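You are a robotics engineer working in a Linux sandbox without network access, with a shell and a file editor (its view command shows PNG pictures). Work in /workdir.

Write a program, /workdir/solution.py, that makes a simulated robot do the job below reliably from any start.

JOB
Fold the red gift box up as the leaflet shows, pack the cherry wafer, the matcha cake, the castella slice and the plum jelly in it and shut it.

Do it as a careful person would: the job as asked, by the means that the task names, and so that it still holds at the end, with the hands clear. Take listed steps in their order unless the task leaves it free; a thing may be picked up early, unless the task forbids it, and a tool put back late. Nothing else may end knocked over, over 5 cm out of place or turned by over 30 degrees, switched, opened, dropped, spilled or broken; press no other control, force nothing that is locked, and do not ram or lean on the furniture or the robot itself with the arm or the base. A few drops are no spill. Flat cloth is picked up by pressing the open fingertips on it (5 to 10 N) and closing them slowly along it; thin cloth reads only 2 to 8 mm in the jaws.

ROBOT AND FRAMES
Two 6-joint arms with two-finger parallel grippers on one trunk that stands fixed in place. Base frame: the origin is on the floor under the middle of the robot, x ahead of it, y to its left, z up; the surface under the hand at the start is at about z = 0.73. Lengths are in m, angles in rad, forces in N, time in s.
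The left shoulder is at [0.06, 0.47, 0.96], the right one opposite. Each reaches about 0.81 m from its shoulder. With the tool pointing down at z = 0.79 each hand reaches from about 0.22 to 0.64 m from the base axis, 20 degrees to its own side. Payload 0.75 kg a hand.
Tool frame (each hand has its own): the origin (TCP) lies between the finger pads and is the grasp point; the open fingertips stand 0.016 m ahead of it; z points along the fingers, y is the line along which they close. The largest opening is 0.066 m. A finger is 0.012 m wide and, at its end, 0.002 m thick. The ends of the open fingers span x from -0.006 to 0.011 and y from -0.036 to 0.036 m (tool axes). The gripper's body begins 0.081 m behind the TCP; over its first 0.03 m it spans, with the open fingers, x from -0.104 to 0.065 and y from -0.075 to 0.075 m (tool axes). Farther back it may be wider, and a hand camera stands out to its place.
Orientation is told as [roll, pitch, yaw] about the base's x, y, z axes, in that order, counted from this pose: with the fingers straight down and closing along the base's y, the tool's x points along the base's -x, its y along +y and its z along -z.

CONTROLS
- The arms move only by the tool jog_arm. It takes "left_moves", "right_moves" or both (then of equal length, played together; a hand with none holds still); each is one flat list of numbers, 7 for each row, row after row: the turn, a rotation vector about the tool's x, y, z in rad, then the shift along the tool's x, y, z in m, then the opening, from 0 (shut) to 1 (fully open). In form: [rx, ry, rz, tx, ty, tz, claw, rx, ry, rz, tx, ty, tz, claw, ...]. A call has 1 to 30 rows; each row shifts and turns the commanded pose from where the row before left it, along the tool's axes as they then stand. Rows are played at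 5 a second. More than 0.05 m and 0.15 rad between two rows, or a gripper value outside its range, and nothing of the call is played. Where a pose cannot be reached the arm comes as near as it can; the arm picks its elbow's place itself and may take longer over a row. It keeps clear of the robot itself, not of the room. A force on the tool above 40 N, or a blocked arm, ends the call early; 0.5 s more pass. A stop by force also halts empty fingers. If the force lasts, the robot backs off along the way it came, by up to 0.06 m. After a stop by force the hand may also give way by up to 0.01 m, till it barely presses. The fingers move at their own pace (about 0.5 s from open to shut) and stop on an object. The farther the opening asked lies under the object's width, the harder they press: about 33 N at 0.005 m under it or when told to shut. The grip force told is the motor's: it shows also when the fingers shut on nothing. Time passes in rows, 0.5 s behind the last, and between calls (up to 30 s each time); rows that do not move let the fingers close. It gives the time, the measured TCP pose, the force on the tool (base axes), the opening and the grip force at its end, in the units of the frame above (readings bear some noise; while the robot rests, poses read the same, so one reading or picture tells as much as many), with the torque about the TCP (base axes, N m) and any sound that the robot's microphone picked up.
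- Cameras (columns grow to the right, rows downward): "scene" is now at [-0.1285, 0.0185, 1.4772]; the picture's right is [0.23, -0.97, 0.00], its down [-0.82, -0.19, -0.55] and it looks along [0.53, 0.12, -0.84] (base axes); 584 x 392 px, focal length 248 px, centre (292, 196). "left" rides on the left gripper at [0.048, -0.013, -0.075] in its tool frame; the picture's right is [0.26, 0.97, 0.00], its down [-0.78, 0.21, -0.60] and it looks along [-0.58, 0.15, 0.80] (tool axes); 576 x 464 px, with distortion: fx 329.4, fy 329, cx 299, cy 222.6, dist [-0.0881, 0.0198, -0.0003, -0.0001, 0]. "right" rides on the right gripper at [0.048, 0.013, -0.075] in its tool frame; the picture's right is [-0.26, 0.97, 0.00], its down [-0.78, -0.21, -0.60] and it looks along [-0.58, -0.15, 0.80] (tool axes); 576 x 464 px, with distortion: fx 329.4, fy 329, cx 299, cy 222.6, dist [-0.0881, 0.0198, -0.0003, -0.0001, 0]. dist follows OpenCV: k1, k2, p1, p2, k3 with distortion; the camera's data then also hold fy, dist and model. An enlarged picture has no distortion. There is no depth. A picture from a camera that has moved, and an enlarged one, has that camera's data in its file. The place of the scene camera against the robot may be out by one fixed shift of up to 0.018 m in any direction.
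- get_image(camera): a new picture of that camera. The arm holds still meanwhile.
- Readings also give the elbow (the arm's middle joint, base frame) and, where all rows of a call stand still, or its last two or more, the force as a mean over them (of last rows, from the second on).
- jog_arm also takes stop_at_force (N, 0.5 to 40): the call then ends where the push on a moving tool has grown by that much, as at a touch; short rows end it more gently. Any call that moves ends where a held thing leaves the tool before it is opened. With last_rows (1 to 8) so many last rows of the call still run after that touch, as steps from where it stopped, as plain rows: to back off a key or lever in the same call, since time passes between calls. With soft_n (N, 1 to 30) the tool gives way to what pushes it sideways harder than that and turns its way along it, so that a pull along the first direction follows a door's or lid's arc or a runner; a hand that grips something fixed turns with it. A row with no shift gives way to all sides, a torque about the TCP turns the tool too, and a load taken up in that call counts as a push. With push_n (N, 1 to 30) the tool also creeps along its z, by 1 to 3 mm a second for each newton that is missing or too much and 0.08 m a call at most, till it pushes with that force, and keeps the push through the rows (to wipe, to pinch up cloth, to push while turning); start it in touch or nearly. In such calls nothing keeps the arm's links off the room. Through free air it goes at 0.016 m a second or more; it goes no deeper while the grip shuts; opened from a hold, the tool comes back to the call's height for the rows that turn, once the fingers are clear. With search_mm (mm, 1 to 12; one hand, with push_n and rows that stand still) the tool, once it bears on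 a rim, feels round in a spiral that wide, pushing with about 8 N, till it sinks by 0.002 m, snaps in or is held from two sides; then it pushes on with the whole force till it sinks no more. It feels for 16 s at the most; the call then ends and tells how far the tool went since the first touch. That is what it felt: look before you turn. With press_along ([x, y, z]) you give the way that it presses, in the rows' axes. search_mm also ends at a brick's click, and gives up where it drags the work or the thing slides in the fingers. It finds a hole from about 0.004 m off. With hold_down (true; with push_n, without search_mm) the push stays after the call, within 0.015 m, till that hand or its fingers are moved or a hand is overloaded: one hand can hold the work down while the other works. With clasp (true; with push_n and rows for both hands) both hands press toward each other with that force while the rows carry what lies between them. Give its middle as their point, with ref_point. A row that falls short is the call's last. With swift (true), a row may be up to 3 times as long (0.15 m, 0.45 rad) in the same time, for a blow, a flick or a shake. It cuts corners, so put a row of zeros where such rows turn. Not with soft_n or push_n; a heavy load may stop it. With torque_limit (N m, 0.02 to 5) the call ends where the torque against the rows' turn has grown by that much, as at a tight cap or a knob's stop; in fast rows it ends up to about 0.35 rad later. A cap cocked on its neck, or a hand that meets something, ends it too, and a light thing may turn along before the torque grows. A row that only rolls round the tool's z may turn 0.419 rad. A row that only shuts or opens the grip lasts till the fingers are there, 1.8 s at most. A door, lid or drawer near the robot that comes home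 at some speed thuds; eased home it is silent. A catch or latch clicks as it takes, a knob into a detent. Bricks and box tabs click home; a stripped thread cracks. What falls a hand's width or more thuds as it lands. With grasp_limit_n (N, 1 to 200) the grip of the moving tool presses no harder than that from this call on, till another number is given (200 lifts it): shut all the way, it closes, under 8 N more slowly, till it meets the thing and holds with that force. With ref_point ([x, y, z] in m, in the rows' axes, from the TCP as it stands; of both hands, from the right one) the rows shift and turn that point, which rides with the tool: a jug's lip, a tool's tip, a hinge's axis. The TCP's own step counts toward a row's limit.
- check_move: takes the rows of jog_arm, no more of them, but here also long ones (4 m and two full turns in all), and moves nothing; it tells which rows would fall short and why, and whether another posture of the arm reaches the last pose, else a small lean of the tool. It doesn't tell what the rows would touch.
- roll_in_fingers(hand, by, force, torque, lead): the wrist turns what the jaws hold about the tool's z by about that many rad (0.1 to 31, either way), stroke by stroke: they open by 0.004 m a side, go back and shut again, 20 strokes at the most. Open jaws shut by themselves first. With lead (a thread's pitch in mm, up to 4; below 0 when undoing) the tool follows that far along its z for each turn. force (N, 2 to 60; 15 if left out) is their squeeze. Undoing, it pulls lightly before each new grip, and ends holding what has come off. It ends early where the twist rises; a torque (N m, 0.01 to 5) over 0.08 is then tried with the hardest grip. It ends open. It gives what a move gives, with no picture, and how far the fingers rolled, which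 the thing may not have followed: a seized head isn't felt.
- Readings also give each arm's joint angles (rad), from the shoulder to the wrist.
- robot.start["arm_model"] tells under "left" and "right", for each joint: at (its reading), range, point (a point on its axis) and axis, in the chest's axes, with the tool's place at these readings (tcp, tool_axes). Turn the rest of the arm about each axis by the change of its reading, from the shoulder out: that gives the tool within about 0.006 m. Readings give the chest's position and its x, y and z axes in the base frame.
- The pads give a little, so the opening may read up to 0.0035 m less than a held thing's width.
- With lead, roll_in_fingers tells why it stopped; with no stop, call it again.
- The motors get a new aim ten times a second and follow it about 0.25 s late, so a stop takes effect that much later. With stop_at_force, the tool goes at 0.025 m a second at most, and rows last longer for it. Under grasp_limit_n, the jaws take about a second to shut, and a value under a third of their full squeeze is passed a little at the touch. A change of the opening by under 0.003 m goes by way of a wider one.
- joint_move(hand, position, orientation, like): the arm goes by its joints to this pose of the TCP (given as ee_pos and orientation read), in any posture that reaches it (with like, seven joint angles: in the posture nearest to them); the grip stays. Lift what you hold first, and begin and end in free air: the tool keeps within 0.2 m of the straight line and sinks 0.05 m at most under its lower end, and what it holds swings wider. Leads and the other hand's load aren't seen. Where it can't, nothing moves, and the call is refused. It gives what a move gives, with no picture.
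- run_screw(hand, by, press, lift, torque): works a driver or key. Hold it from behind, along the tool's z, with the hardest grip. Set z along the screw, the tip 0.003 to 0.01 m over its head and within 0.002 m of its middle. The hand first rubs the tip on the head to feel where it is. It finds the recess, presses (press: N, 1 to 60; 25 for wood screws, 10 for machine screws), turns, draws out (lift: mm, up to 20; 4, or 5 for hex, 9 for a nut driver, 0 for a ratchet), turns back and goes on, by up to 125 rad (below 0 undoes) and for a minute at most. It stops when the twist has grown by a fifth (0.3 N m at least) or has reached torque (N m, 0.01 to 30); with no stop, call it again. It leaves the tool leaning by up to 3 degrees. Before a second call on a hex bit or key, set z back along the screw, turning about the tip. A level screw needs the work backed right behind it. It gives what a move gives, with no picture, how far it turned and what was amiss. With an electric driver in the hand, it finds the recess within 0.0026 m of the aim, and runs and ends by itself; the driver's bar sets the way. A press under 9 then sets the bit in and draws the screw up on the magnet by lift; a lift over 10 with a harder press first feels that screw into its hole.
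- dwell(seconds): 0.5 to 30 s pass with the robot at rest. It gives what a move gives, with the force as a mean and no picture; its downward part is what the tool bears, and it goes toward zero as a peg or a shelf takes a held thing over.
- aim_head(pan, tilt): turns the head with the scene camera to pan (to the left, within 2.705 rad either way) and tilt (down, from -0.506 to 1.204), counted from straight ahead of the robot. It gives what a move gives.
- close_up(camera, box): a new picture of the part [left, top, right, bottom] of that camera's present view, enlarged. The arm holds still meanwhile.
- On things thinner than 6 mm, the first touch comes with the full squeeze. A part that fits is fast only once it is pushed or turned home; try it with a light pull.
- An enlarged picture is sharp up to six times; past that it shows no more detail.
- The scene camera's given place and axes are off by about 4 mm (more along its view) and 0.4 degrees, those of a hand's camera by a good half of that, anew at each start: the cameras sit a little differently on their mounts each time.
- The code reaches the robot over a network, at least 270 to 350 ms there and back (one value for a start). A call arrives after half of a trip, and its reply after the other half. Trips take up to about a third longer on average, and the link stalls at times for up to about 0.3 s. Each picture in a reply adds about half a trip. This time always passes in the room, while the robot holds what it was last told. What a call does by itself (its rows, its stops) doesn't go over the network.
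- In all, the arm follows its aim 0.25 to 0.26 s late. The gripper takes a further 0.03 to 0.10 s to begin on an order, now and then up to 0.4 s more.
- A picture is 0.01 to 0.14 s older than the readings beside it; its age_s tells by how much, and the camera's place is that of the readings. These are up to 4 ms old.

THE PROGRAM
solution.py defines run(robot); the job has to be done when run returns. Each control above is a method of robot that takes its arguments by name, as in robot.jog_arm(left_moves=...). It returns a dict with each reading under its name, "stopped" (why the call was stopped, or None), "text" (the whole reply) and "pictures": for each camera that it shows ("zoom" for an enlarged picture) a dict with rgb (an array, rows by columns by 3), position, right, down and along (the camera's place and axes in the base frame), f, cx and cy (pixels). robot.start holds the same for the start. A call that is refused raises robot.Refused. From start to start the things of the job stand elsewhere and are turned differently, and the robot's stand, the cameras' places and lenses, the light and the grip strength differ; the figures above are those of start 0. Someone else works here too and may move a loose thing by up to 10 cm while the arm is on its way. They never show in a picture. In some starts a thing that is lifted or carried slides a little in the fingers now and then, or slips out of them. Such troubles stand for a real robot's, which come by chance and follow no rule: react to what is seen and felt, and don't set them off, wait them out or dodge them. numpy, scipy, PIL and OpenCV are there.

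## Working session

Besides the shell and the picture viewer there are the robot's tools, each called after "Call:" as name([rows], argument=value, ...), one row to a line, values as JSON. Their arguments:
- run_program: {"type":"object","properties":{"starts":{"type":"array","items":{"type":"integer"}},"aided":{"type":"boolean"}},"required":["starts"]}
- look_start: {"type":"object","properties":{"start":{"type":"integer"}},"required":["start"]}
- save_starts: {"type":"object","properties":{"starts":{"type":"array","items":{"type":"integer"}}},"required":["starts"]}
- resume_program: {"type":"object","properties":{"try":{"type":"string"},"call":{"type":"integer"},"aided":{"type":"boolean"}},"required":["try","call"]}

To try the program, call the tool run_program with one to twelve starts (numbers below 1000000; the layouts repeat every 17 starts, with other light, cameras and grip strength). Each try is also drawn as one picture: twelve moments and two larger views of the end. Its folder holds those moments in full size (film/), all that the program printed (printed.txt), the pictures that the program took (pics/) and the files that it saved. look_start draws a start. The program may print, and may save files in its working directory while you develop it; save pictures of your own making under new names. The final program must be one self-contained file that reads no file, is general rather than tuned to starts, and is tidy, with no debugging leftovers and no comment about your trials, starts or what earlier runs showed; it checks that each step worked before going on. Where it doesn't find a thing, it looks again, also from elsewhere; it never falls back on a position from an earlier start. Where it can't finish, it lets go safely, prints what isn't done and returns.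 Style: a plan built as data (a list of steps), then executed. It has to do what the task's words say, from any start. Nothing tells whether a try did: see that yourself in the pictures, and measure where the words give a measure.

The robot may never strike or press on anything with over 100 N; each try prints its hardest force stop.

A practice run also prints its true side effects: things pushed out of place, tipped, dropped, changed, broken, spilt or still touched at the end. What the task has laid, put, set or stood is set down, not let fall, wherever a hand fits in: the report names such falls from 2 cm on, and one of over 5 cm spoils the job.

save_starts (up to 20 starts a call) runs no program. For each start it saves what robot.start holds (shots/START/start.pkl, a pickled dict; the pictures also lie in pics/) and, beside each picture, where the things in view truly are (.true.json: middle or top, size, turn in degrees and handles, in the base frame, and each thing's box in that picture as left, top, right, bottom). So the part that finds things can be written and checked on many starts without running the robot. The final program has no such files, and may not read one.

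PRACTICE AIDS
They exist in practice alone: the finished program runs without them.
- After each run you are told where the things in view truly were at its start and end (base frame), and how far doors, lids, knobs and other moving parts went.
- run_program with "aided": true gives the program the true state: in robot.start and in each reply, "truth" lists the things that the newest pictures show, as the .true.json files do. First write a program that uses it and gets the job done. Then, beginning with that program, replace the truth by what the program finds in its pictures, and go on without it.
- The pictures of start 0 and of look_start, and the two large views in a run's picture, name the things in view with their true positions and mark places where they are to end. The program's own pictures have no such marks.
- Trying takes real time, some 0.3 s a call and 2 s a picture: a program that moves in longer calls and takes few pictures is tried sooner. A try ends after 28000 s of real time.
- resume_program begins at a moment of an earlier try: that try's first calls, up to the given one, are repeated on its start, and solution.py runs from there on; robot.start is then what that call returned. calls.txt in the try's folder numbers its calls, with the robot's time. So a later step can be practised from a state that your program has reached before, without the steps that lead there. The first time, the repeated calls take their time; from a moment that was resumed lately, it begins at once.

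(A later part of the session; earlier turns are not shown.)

```bash
cd /workdir; ls; wc -l src/*.py exp.py solution.py; cat solution.py; cat exp.py
```

```text
__pycache__
dev.py
exp.py
fit0.py
fit1.py
fit2.py
geo0.py
kin.py
pics
pr.sh
reach.py
room6.pkl
runs
servo.py
servo2.py
shots
solution.py
src
start0
tipcal.py
tipcal2.py
tipcal3.py
tipcal4.py
   84 src/a_geometry.py
  325 src/b_arm.py
  194 src/c_vision.py
   92 src/d_calibrate.py
  118 src/e_robot.py
   82 src/f_box.py
  109 src/g_ways.py
  108 src/h_plan.py
  122 src/i_work.py
  160 src/j_steps.py
  124 exp.py
    9 solution.py
 1527 total
import sys;sys.path.insert(0,'/workdir')
from exp import *
def run(robot):
    s=resume(robot,'031_start6/cal.pkl',35);H=s.hands;F,L='right','left';robot=s.robot
    s.locate();s.room=Room(s.picture('scene'),[s.box.outline(n) for n in PANELS])
    for f in (s.heave,s.fold_near_side,s.fold_far_side):
        f();s.rest(L,F);s.locate();s.st('==')
    for n in ('far side','near side'):
        s.crease_hard(n,158,(-40,0,40));s.rest(L,F);s.locate();s.st('==')
import sys,pickle,glob;sys.path.insert(0,'/workdir/src')
from e_robot import *
np.set_printoptions(linewidth=200,suppress=True,precision=4)
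def truth(T):
    if not T: return ''
    o=[]
    for t in T:
        n=t['name']
        if n=='red gift box': o.insert(0,'box %s %g tilt %g'%(t['centre'],t['yaw'],t['tilt']))
        elif 'now' in t and abs(t['now'])>1.5: o.append('%s %g'%(n[13:].replace('left ','L').replace('right ','R'),t['now']))
    return '; '.join(o)
def save(b,extra,name='state'):
    pickle.dump(({h:vars(b.hands[h]) for h in HANDS},b.scene_error,extra),open(name+'.pkl','wb'))
def restore(robot,path):
    b=Bench.__new__(Bench);b.robot=robot;b.hands=Hands(robot);b.scene=None
    A,b.scene_error,extra=pickle.load(open(path,'rb'))
    for h in HANDS:
        vars(b.hands[h]).update(A[h]);w=b.hands[h].way
        if not hasattr(w,'at'): w.at=TIP
    return b,extra
class Frame:
    def __init__(s,place): s.o=vec(place[0],place[1],TABLE);s.R=turn(UP*place[2])
    def p(s,*a): return s.o+s.R@vec(*a)*MM
    def d(s,*a): return s.R@vec(*a)
    def inv(s,p): return s.R.T@(p-s.o)/MM
def rep(b,F,tag,pic=True,hands=HANDS):
    s=''
    for h in hands:
        a=b.hands[h];s+=' %s %s err %s f %s w %.1f|'%(h[0],np.round(F.inv(a.tip(a.way.at)[0]),1),np.round(F.inv(a.tip(a.way.at)[0])-F.inv(a.way.p),1),np.round(F.R.T@a.felt),a.width*1e3)
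    T=b.hands.reply.get('truth')
    if pic:
        if b.scene is None: b.picture('scene')
        pix=b.scene.project(F.p(0,0,30) if pic in (True,1) else F.p(*pic));w=b.scene.size/4.5
        T=b.robot.close_up(camera='scene',box=[int(a) for a in(*(pix-w/2),*(pix+w/2))]).get('truth')
    print(tag,b.hands.reply['t'],s,truth(T),b.hands.heard);b.hands.heard=''
def ang(b,name):
    for t in b.hands.reply.get('truth') or []:
        if t['name']=='red gift box '+name: return t.get('now')
def boxpos(b):
    for t in b.hands.reply.get('truth') or []:
        if t['name']=='red gift box': return t['centre'],t['yaw']
def retruth(b,F,off):
    """frame from truth; off = calibrated minus true"""
    for t in b.hands.reply.get('truth') or []:
        if t['name']=='red gift box':
            G=Frame(vec(t['centre'][0],t['centre'][1],np.radians(t['yaw']))+off);F.o,F.R=G.o,G.R

from j_steps import *
PIV={'left side':(-91.6,0),'right side':(91.6,0),'front wall':(0,-81.7),'back wall':(0,81.6),'lid':(0,129.4),'lid flap':(0,282.6)}
def myname(n,side):
    n=n[13:].replace('lid wing','wing').replace('lid flap','flap')
    a,b=('near','far')[::side]
    return n.replace('left',a).replace('right',b)
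def truebox(T,old,off=None):
    """Box from truth; off=(shift xy, dyaw, about xy)"""
    t=[t for t in T if t['name']=='red gift box']
    if not t: return None
    t=t[0];yaw=np.radians(t['yaw']);side=1 if np.cos(yaw)>0 else -1
    ang=dict(old.angles) if old else dict.fromkeys(PANELS,0.0)
    for k in T:
        if 'now' in k and k['name'].startswith('red gift box'): ang[myname(k['name'],side)]=k['now']
    x0=vec(t['centre'][0],side*t['centre'][1],side*wrap(yaw,np.pi))
    def res(x):
        B=Box(side,x,ang);r=[(x[:2]-x0[:2])*1e3,[np.degrees(x[2]-x0[2])]]
        for k in T:
            if k['name'][13:] in PIV and 'pivot' in k:
                n=myname(k['name'],side);rot,sh=B.frame(n)
                r.append((rot@vec(*PANELS[n][1],0)*MM+sh-k['pivot'])[:2]*1e3)
        return np.concatenate(r)
    x=solve(res,x0,1e-5,2)[0]
    if off is not None:
        p=vec(x[0],side*x[1],0);c=vec(*off[3:5],0);p=turn(UP*off[2])@(p-c)+c+vec(*off[:2],0)
        x=vec(p[0],side*p[1],x[2]+side*off[2])
    return Box(side,x,ang)
class Count:
    def __init__(s,r,n=0): s.r=r;s.n=n;s.start=r.start;s.Refused=getattr(r,'Refused',Exception)
    def __getattr__(s,k):
        f=getattr(s.r,k)
        def g(**a):
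            s.n+=1;return f(**a)
        return g
class Dev(Folder):
    def alltruth(s):
        T={}
        for u,v in ((-110,-110),(110,-110),(-110,170),(110,170)):
            p=s.box.point(u,v,20);pix=s.scene.project(p);w=s.scene.size/8
            for t in s.robot.close_up(camera='scene',box=[int(a) for a in(*(pix-w/2),*(pix+w/2))])['truth']: T[t['name']]=t
        return T
    def locate(s,tag=''):
        if s.scene is None: s.picture('scene')
        pts=np.vstack([s.box.outline(n) for n in PANELS])
        pix=s.scene.project(pts);low,high=pix.min(0)-8,pix.max(0)+8
        size=s.scene.size*np.clip(((high-low)/s.scene.size).max(),1/6,1);c=np.clip((low+high-size)/2,0,s.scene.size-size)
        T=s.alltruth() if max(s.box.angles.values())>5 else {}
        r=s.robot.close_up(camera='scene',box=[int(a) for a in(*c,*(c+size))])
        for t in r['truth']: T[t['name']]=t
        T=list(T.values());old=s.box
        was=s.box.place;s.box=truebox(T,s.box,s.off) or s.box
        pickle.dump((r['pictures']['zoom'],s.scene_error,old,s.box,[t['name'] for t in T]),open('v%d.pkl'%s.robot.n,'wb'))
        print('LOC',tag,np.round((s.box.place-was)*(1e3,1e3,57.3),1),np.round(s.box.place*(1,1,57.3),3),truth(T))
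    def tr(s): return truth(s.hands.reply.get('truth'))
    def st(s,tag,*hands):
        o=''
        for h in hands:
            a=s.hands[h];o+=' %s lag %s w%.1f'%(h[0],np.round(s.box.basis.T@(a.tip(a.way.at)[0]-a.way.p)*1e3,1),a.width*1e3)
        r=s.hands.reply
        print(tag,r['t'],'#%d'%s.robot.n,o,truth(r.get('truth')),s.hands.heard,r['stopped'] or '',[k for k in r if 'reach' in k] or '');s.hands.heard=''
        s.mark('n%d'%s.robot.n)
    def mark(s,name):
        pickle.dump(({h:vars(s.hands[h]) for h in HANDS},s.scene_error,s.box,s.off,s.room),open(name+'.pkl','wb'))
def resume(robot,path,n=0):
    robot=Count(robot,n);s=Dev.__new__(Dev);s.robot=robot;s.hands=Hands(robot);s.scene=None
    if not path.endswith('.pkl'): path=glob.glob('/workdir/runs/%s*'%path)[0][14:]+'/n%d.pkl'%n
    d=pickle.load(open('/workdir/runs/'+path,'rb'));s.scene_error=d[1]
    for h in HANDS:
        vars(s.hands[h]).update(d[0][h]);w=s.hands[h].way
        if not hasattr(w,'at'): w.at=TIP
    if len(d)>=4:
        s.box,s.off=d[2:4]
        if len(d)>4: s.room=d[4]
        else: s.room=pickle.load(open('/workdir/room6.pkl','rb'))
    else:
        s.box=Box(1,d[2]);s.off=np.r_[d[2]-vec(0.454,-0.016,np.radians(5.2)),0.454,-0.016]
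    return s
```

```bash
cd /workdir; cat src/a_geometry.py src/b_arm.py
```

```text
from itertools import product

import cv2
import numpy as np
from scipy.ndimage import map_coordinates
from scipy.spatial.distance import cdist
from scipy.spatial.transform import Rotation

MM = 0.001
TABLE = 0.730                       # height of the table top
CARD = 3 * MM                       # thickness of the card
UP = np.array([0.0, 0.0, 1.0])
HANDS = ("left", "right")
OTHER = dict(zip(HANDS, HANDS[::-1]))
SIDE = {"left": 1, "right": -1}


class Trouble(Exception):
    """A step could not be done."""


# ---------------------------------------------------------------- geometry

def vec(*a):
    return np.array(a, float)


def unit(v):
    v = np.asarray(v, float)
    return v / np.linalg.norm(v)


def turn(v):
    """Rotation matrix of a rotation vector."""
    return cv2.Rodrigues(np.asarray(v, float))[0]


def turns(axis, angles):
    """Rotation matrices about one axis by many angles."""
    k, angles = np.cross(np.eye(3), axis), np.asarray(angles)[..., None, None]
    return np.eye(3) + np.sin(angles) * k + (1 - np.cos(angles)) * (k @ k)


def turn_of(m):
    """Rotation vector of a rotation matrix."""
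    return Rotation.from_matrix(m).as_rotvec()


def axes(z, y):
    """Tool axes with the fingers along z, closing as nearly along y as can be."""
    z = unit(z)
    y = unit(np.asarray(y, float) - z * (z @ np.asarray(y, float)))
    return np.stack([np.cross(y, z), y, z], 1)


def sind(a):
    return np.sin(np.radians(a))


def cosd(a):
    return np.cos(np.radians(a))


def wrap(a, period=2 * np.pi):
    return (a + period / 2) % period - period / 2


def excess(value, easy, hard):
    """A cost that is 0 up to the easy value and 1 at the hard one."""
    return np.maximum((value - easy) / (hard - easy), 0) ** 2


def solve(residual, x, step, rounds=4):
    """Gauss-Newton least squares; gives the solution and its information matrix."""
    x = np.array(x, float)
    step = np.broadcast_to(step, x.shape)
    for _ in range(rounds):
        r = residual(x)
        jac = np.stack([(residual(x + d) - r) / s for d, s in zip(np.diag(step), step)], 1)
        x = x - np.linalg.lstsq(jac, r, rcond=None)[0]
    return x, jac.T @ jac


DOWNWARD = axes(-UP, (0, 1, 0))
from a_geometry import *  # DEV
# -------------------------------------------------------------------- arms

JOINTS = [0, 1, 3, 4, 5, 6]                             # the model's third joint is fixed
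STIFFNESS = vec(43, 265, 227, 10, 37, 10)               # N m / rad of the joint servos
FRICTION = vec(5.0, 1.7, 3.5, 3.0, 1.7, 3.0) * 1e-3     # rad of lag without load
LOAD_FRICTION = 1.9e-3                                  # further rad of lag for each N m
SAG = 3.25e-3                                           # rad for each N m of weight
TIP = vec(0.003, 0, 0.016)                              # middle of the fingers' ends, tool axes
WRIST = vec(0, 0, 0.2)                                  # from the wrist to the TCP, tool axes
REACH = 0.58                                            # of the wrist from the shoulder, with the elbow still bent
JAW = 0.066                                             # widest opening
ROW = 0.2                                               # seconds


class Way:
    """A waypoint: where the tool's point `at` is to be, the tool's axes, its opening and the force to bear there."""

    def __init__(self, p, rot, gap=0.0, force=(0, 0, 0), speed=0.15, at=TIP):
        self.p, self.rot, self.gap, self.at = np.array(p, float), rot, gap, at
        self.force, self.speed = np.array(force, float), speed

    def but(self, shift=0.0, **changes):
        fields = dict(p=self.p + shift, rot=self.rot, gap=self.gap, force=self.force, speed=self.speed, at=self.at)
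        return Way(**{**fields, **changes})

    def turned(self, pivot, spin):
        return self.but(p=pivot + turn(spin) @ (self.p - pivot), rot=turn(spin) @ self.rot)

    def towards(self, other, s):
        return Way(self.p + s * (other.p - self.p),
                   turn(s * turn_of(other.rot @ self.rot.T)) @ self.rot,
                   self.gap + s * (other.gap - self.gap),
                   self.force + s * (other.force - self.force), other.speed,
                   self.at + s * (other.at - self.at))

    def rows_to(self, other):
        here = self.p + self.rot @ (other.at - self.at)
        need = max(np.linalg.norm(other.p - here) / (other.speed * ROW),
                   np.linalg.norm(turn_of(other.rot @ self.rot.T)) / 0.11,
                   np.linalg.norm(other.force - self.force) / 3.0,
                   abs(other.gap - self.gap) / 0.02)
        return max(1, int(np.ceil(need - 1e-6)))


def in_rows(last, paths):
    """The waypoints of each row that leads the hands, in step, from their last waypoints along their paths."""
    fine = {name: [] for name in paths}
    for k in range(max(map(len, paths.values()))):
        goal = {name: path[min(k, len(path) - 1)] for name, path in paths.items()}
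        n = max(last[name].rows_to(goal[name]) for name in paths)
        for name in paths:
            fine[name] += [last[name].towards(goal[name], (i + 1) / n) for i in range(n)]
        last = goal
    return fine


def poses(path):
    """TCP places and tool axes along a path, closely enough spaced to follow the wrist."""
    ways = list(path[:1])
    for a, b in zip(path, path[1:]):
        n = int(np.linalg.norm(turn_of(b.rot @ a.rot.T)) / 0.25) + 1
        ways += [a.towards(b, (k + 1) / n) for k in range(n)]
    return np.array([w.p - w.rot @ w.at for w in ways]), np.array([w.rot for w in ways])


class Arm:
    """One arm: its chain, its calibration, and commands that make up for friction and sag."""

    def __init__(self, start, name):
        model, chest = start["arm_model"][name], np.array(start["chest position"])
        self.name, self.side = name, SIDE[name]
        self.zero = np.array(model["at"])[JOINTS]
        self.limits = np.array(model["range"])[JOINTS]
        self.points = np.array(model["point"])[JOINTS] + chest
        self.hinges = np.array([unit(a) for a in np.array(model["axis"])[JOINTS]])
        self.tcp = np.array(model["tcp"]) + chest
        self.tool = Rotation.from_matrix(np.array(model["tool_axes"]).T).as_matrix()
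        self.shoulder = self.points[1]
        self.straight = self.chain(np.zeros(6))
        self.error = np.zeros(17)       # joint zeros, base shift, camera shift, camera turn, base tilt
        self.read(start)
        self.mount = None               # the hand camera's told pose in tool axes
        self.settle(*self.chain(self.q)[:2], self.width)

    def chain(self, q):
        """TCP, tool axes, Jacobian and joint places at these joint angles."""
        rot, shift, places, hinges = np.eye(3), np.zeros(3), [], []
        for hinge, point, angle in zip(self.hinges, self.points, q - self.zero):
            places.append(rot @ point + shift)
            hinges.append(rot @ hinge)
            step = turn(hinge * angle)
            shift = shift + rot @ (point - step @ point)
            rot = rot @ step
        tcp, places, hinges = rot @ self.tcp + shift, np.array(places), np.array(hinges)
        return tcp, rot @ self.tool, np.vstack([np.cross(hinges, tcp - places).T, hinges.T]), places

    def invert(self, tcp, rot, q):
        """Joint angles near q for a pose, and by how much they miss it."""
        weight = vec(1, 1, 1, 0.2, 0.2, 0.2)
        for _ in range(60):
            p, r, jac, _ = self.chain(q)
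            miss = weight * np.r_[tcp - p, turn_of(rot @ r.T)]
            if np.abs(miss).max() < 2e-5:
                break
            jac = jac * weight[:, None]
            step = jac.T @ np.linalg.solve(jac @ jac.T + 1e-5 * np.eye(6), miss)
            q = np.clip(q + step * min(1.0, 0.3 / np.abs(step).max()), *self.limits.T)
        return q, np.linalg.norm(miss)

    def postures(self, tcp, rot):
        """Joint angles along paths of tool poses (the last axis before the vectors runs along a path).

        Gives them for the wrist bent either way, with how ill each path suits the arm (over 1 is doubtful)."""
        _, tool, jac, at = self.straight
        upper, fore, hinges = at[2] - at[1], at[4] - at[2], jac[3:].T
        ahead = np.cross(hinges[1], UP)
        wrist = tcp - rot @ WRIST - self.shoulder - self.error[6:9]
        a, b, far = np.linalg.norm(upper), np.linalg.norm(fore), np.linalg.norm(wrist, axis=-1)
        span, rise = np.clip(far, 0.05, a + b - 1e-4), np.arcsin(wrist[..., 2] / far)
        pitch = np.arctan2(upper[2], upper @ ahead) - rise - np.arccos((a * a + span ** 2 - b * b) / (2 * a * span))
        droop = np.arctan2(fore[2], fore @ ahead) - rise + np.arccos((b * b + span ** 2 - a * a) / (2 * b * span))
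        swing = np.arctan2(np.cross(ahead, wrist) @ hinges[0], wrist @ ahead)
        basis = np.stack([hinges[3], hinges[4], np.cross(hinges[3], hinges[4])], 1)
        m = basis.T @ turns(hinges[1], -droop) @ turns(hinges[0], -swing) @ rot @ tool.T @ basis
        q = np.stack([swing, pitch, droop - pitch, np.arctan2(m[..., 1, 0], -m[..., 2, 0]),
                      np.arccos(np.clip(m[..., 0, 0], -1, 1)),
                      np.arctan2(m[..., 0, 1], m[..., 0, 2]) * np.sign(hinges[3] @ hinges[5])], -1)
        crossed = np.abs(wrap(np.diff(q[..., 3], prepend=q[..., :1, 3]))) > np.pi / 2     # the wrist passes straight
        flipped = (np.cumsum(crossed, -1) % 2 == 1)[..., None]
        other = q * (1, 1, 1, 1, -1, 1) + (0, 0, 0, np.pi, 0, np.pi)
        q = np.unwrap(np.stack([np.where(flipped, other, q), np.where(flipped, q, other)]), axis=-2)
        middle = (q.max(-2, keepdims=True) + q.min(-2, keepdims=True)) / 2
        q = q + wrap(middle) - middle - self.error[:6]
        room = np.minimum(q - self.limits[:, 0], self.limits[:, 1] - q).min(-1)
        strain = (excess(far, REACH - 0.03, REACH) + excess(np.abs(q[..., 4]), 0.6, 0.25) + excess(room, 0.35, 0.12)
                  + 0.2 * excess(np.abs(q[..., 3]), 1.2, 2.4))
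        return q, strain.max(-1)

    def posture(self, path):
        """The best joint angles to begin a path with."""
        q, strain = self.postures(*poses(path))
        starts = q[strain.argsort(), 0]
        for start in starts[:2 * (strain.min() > 1)]:
            try:
                self.track(in_rows({self.name: path[0]}, {self.name: path})[self.name], start)
                return start
            except Trouble:
                continue
        return starts[0]

    def elbow(self, q):
        _, _, jac, at = self.straight
        return self.shoulder + turns(jac[3:, 0], q[..., 0]) @ turns(jac[3:, 1], q[..., 1]) @ (at[2] - at[1])

    def weight_torque(self, q):
        tcp, rot, jac, at = self.chain(q)
        masses = vec(0, 0.8, 0.35, 0.4, 0.12, 0.45)
        centres = np.array([at[0], (at[1] + at[2]) / 2, 0.4 * at[2] + 0.6 * at[3], (at[3] + at[4]) / 2,
                            (at[4] + at[5]) / 2, tcp - rot @ vec(0.005, 0, 0.1)])
        return np.array([jac[3:, j] @ np.cross(masses[j:] @ (centres[j:] - at[j]), -9.81 * UP)
                         for j in range(6)])

    def read(self, reply):
        rot = Rotation.from_euler("xyz", reply[self.name + "_orientation"]).as_matrix() @ DOWNWARD
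        self.q = self.invert(np.array(reply[self.name + "_ee_pos"]), rot,
                             np.array(reply[self.name + "_joint angles"])[JOINTS])[0]
        self.width = reply[self.name + "_width"]
        self.felt = np.array(reply[self.name + "_ft_force"])

    def read_camera(self, place, rot):
        """Joint angles from the camera pose told with a picture, which is newer than the last reading."""
        if self.mount is None:
            tcp, tool = self.chain(self.q)[:2]
            self.mount = (tool.T @ (place - tcp), tool.T @ rot)
        tool = rot @ self.mount[1].T
        self.q = self.invert(place - tool @ self.mount[0], tool, self.q)[0]

    def settle(self, tcp, rot, gap):
        """Take this commanded pose as the one that the next rows start from."""
        self.command, self.aim, self.sense = (tcp, rot), self.q, np.zeros(6)
        self.way, self.adrift = Way(*self.tip(), gap), False

    def true_tool(self, q, error=None):
        error = self.error if error is None else error
        tcp, rot = self.chain(q + error[:6])[:2]
        tilt = turn((*error[15:], 0))
        return self.shoulder + tilt @ (tcp - self.shoulder) + error[6:9], tilt @ rot

    def tip(self, at=TIP):
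        """Where a point of the tool truly is, and the tool's true axes."""
        tcp, rot = self.true_tool(self.q)
        return tcp + rot @ at, rot

    def borne(self):
        """The force that the tool bears, judged by how far it lags behind its waypoint."""
        _, rot, jac, _ = self.chain(self.q)
        lever = jac[:3] + np.cross(jac[3:].T, rot @ self.way.at).T
        return self.way.force + np.linalg.solve(lever / STIFFNESS @ lever.T, self.way.p - self.tip(self.way.at)[0])

    def joints_for(self, way, near, rounds=25):
        """Joint angles near `near` for a waypoint, and by how much the fingertips miss it.

        With the wrist nearly straight or the arm stretched, the tool's axes give way before its tip does."""
        weight = vec(1, 1, 1, 0.02, 0.02, 0.02)
        damping = vec(0.002, 0.002, 0.002, 0.004, 0.001, 0.001)
        low, high = self.limits[:, 0] + 0.04, self.limits[:, 1] - 0.04
        low[2] = 0.55
        q, tilt = np.array(near, float), turn((*self.error[15:], 0))
        aim, aim_rot = self.shoulder + tilt.T @ (way.p - self.error[6:9] - self.shoulder), tilt.T @ way.rot
        for _ in range(rounds + 2):
            tcp, rot, jac, _ = self.chain(q + self.error[:6])
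            miss = np.r_[aim - tcp - rot @ way.at, turn_of(aim_rot @ rot.T)]
            jac[:3] += np.cross(jac[3:].T, rot @ way.at).T
            jac = jac * weight[:, None]
            for _ in range(2):
                step = np.linalg.solve(jac.T @ jac + np.diag(damping ** 2), jac.T @ (weight * miss))
                jac = jac * ~((q <= low) & (step < 0) | (q >= high) & (step > 0))
            q = np.clip(q + step * min(1.0, 0.3 / (np.abs(step).max() + 1e-9)), low, high)
            if np.abs(step).max() < 2e-4:
                break
        return q, np.linalg.norm(miss[:3]), np.linalg.norm(miss[3:])

    def track(self, ways, q):
        """Joint angles along closely spaced waypoints, from q on."""
        steps = []
        for way in ways:
            q, miss, askew = self.joints_for(way, q, 3)
            if miss > 4 * MM or askew > 0.3:
                raise Trouble("the %s hand cannot reach %s" % (self.name, np.round(way.p, 3)))
            steps.append((way, q))
        return steps

    def sweep(self, path):
        """Waypoints and joint angles that take the fingertips straight to a path's start, the wrist turning evenly."""
        goal = path[0]
        end, miss, _ = self.joints_for(goal, self.posture(path))
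        if miss > 4 * MM:
            raise Trouble("the %s hand cannot reach %s" % (self.name, np.round(goal.p, 3)))
        here, change = self.way.but(p=self.way.p + self.way.rot @ (goal.at - self.way.at), at=goal.at), end - self.aim
        count = int(max(np.linalg.norm(goal.p - here.p) / 0.038, np.linalg.norm(change[3:]) / 0.115,
                        np.linalg.norm(turn_of(goal.rot @ here.rot.T)) / 0.1)) + 2
        steps = []
        for s in np.linspace(0, 1, count + 1)[1:]:
            way, q = here.towards(goal, s), self.aim + s * change
            for _ in range(6):
                tcp, rot = self.true_tool(q)
                jac = self.chain(q)[2][:3, :3]
                q[:3] += np.linalg.solve(jac.T @ jac + 1e-3 * np.eye(3), jac.T @ (way.p - tcp - rot @ way.at))
                q[2] = max(q[2], 0.55)
            steps.append((way.but(rot=rot), q))
        return steps + [(goal, end)]

    def row(self, way, q):
        """The jog row that brings the arm to these joint angles while it bears the waypoint's force."""
        self.sense = np.clip(self.sense + (q - self.aim) / 1e-3, -1, 1)
        self.aim, self.way = q, way
        _, rot, jac, _ = self.chain(q)
        push = jac.T @ np.r_[way.force, np.cross(rot @ way.at, way.force)]
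        weight = self.weight_torque(q)
        lead = self.sense * (FRICTION + LOAD_FRICTION * np.abs(weight)) - SAG * weight + push / STIFFNESS
        tcp, rot = self.chain(np.clip(q + lead, *self.limits.T))[:2]
        last_tcp, last_rot = self.command
        spin, shift = turn_of(last_rot.T @ rot), last_rot.T @ (tcp - last_tcp)
        spin *= min(1.0, 0.148 / (np.linalg.norm(spin) + 1e-9))
        shift *= min(1.0, 0.049 / (np.linalg.norm(shift) + 1e-9))
        self.command = (last_tcp + last_rot @ shift, last_rot @ turn(spin))
        return [float(a) for a in (*spin, *shift, np.clip(way.gap / JAW, 0, 1))]


class Hands:
    """Both arms, moved along waypoints."""

    def __init__(self, robot):
        self.robot = robot
        self.arms = {name: Arm(robot.start, name) for name in HANDS}
        self.heard = ""

    def __getitem__(self, name):
        return self.arms[name]

    def take(self, reply):
        for arm in self.arms.values():
            arm.read(reply)
        self.heard += " ".join(line for line in reply["text"].splitlines() if "sound" in line)
        self.reply = reply
        return reply

    def move(self, paths, **options):
        """Follow a list of waypoints with each hand named; equally long lists run in step."""
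        paths = {name: [path] if isinstance(path, Way) else list(path) for name, path in paths.items()}
        fine = in_rows({name: self[name].way for name in paths}, paths)
        return self.play({name: self[name].track(ways, self[name].aim) for name, ways in fine.items()}, **options)

    def play(self, steps, **options):
        """Send equally long lists of waypoints and joint angles to the robot."""
        for k in range(0, len(next(iter(steps.values()))), 30):
            rows = {name + "_moves": [a for step in steps[name][k:k + 30] for a in self[name].row(*step)]
                    for name in steps}
            reply = self.take(self.robot.jog_arm(**rows, **options))
            fault = reply["stopped"] or next((key for key in reply if "out of reach" in key), None)
            if fault:
                print('FAULT', reply[fault] if fault in reply else fault)  # DEV
                for name in steps:
                    arm = self[name]
                    arm.settle(*arm.chain(arm.q)[:2], arm.way.gap)
                    arm.adrift = True
                raise Trouble("a move ended early (%s)" % fault)
            for name in steps:  # DEV
                if np.abs(self[name].q - self[name].aim).max() > 0.6:  # DEV
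                    print('BRANCH', name, np.round(self[name].q, 2), np.round(self[name].aim, 2))  # DEV

    def swing(self, name, path):
        """Go through free air to the start of a path, in the posture that suits the path."""
        return self.play({name: self[name].sweep(path)})

    def jump(self, name, way):
        """Go by the joints to a waypoint in free air; the robot's command is known afterwards."""
        arm = self[name]
        q = arm.joints_for(way, arm.posture([way]))[0]
        tcp, rot = arm.chain(q)[:2]
        self.take(self.robot.joint_move(
            hand=name, position=tcp.tolist(), like=np.insert(q, 2, 0.0).tolist(),
            orientation=Rotation.from_matrix(rot @ DOWNWARD).as_euler("xyz").tolist()))
        arm.settle(tcp, rot, arm.way.gap)
```

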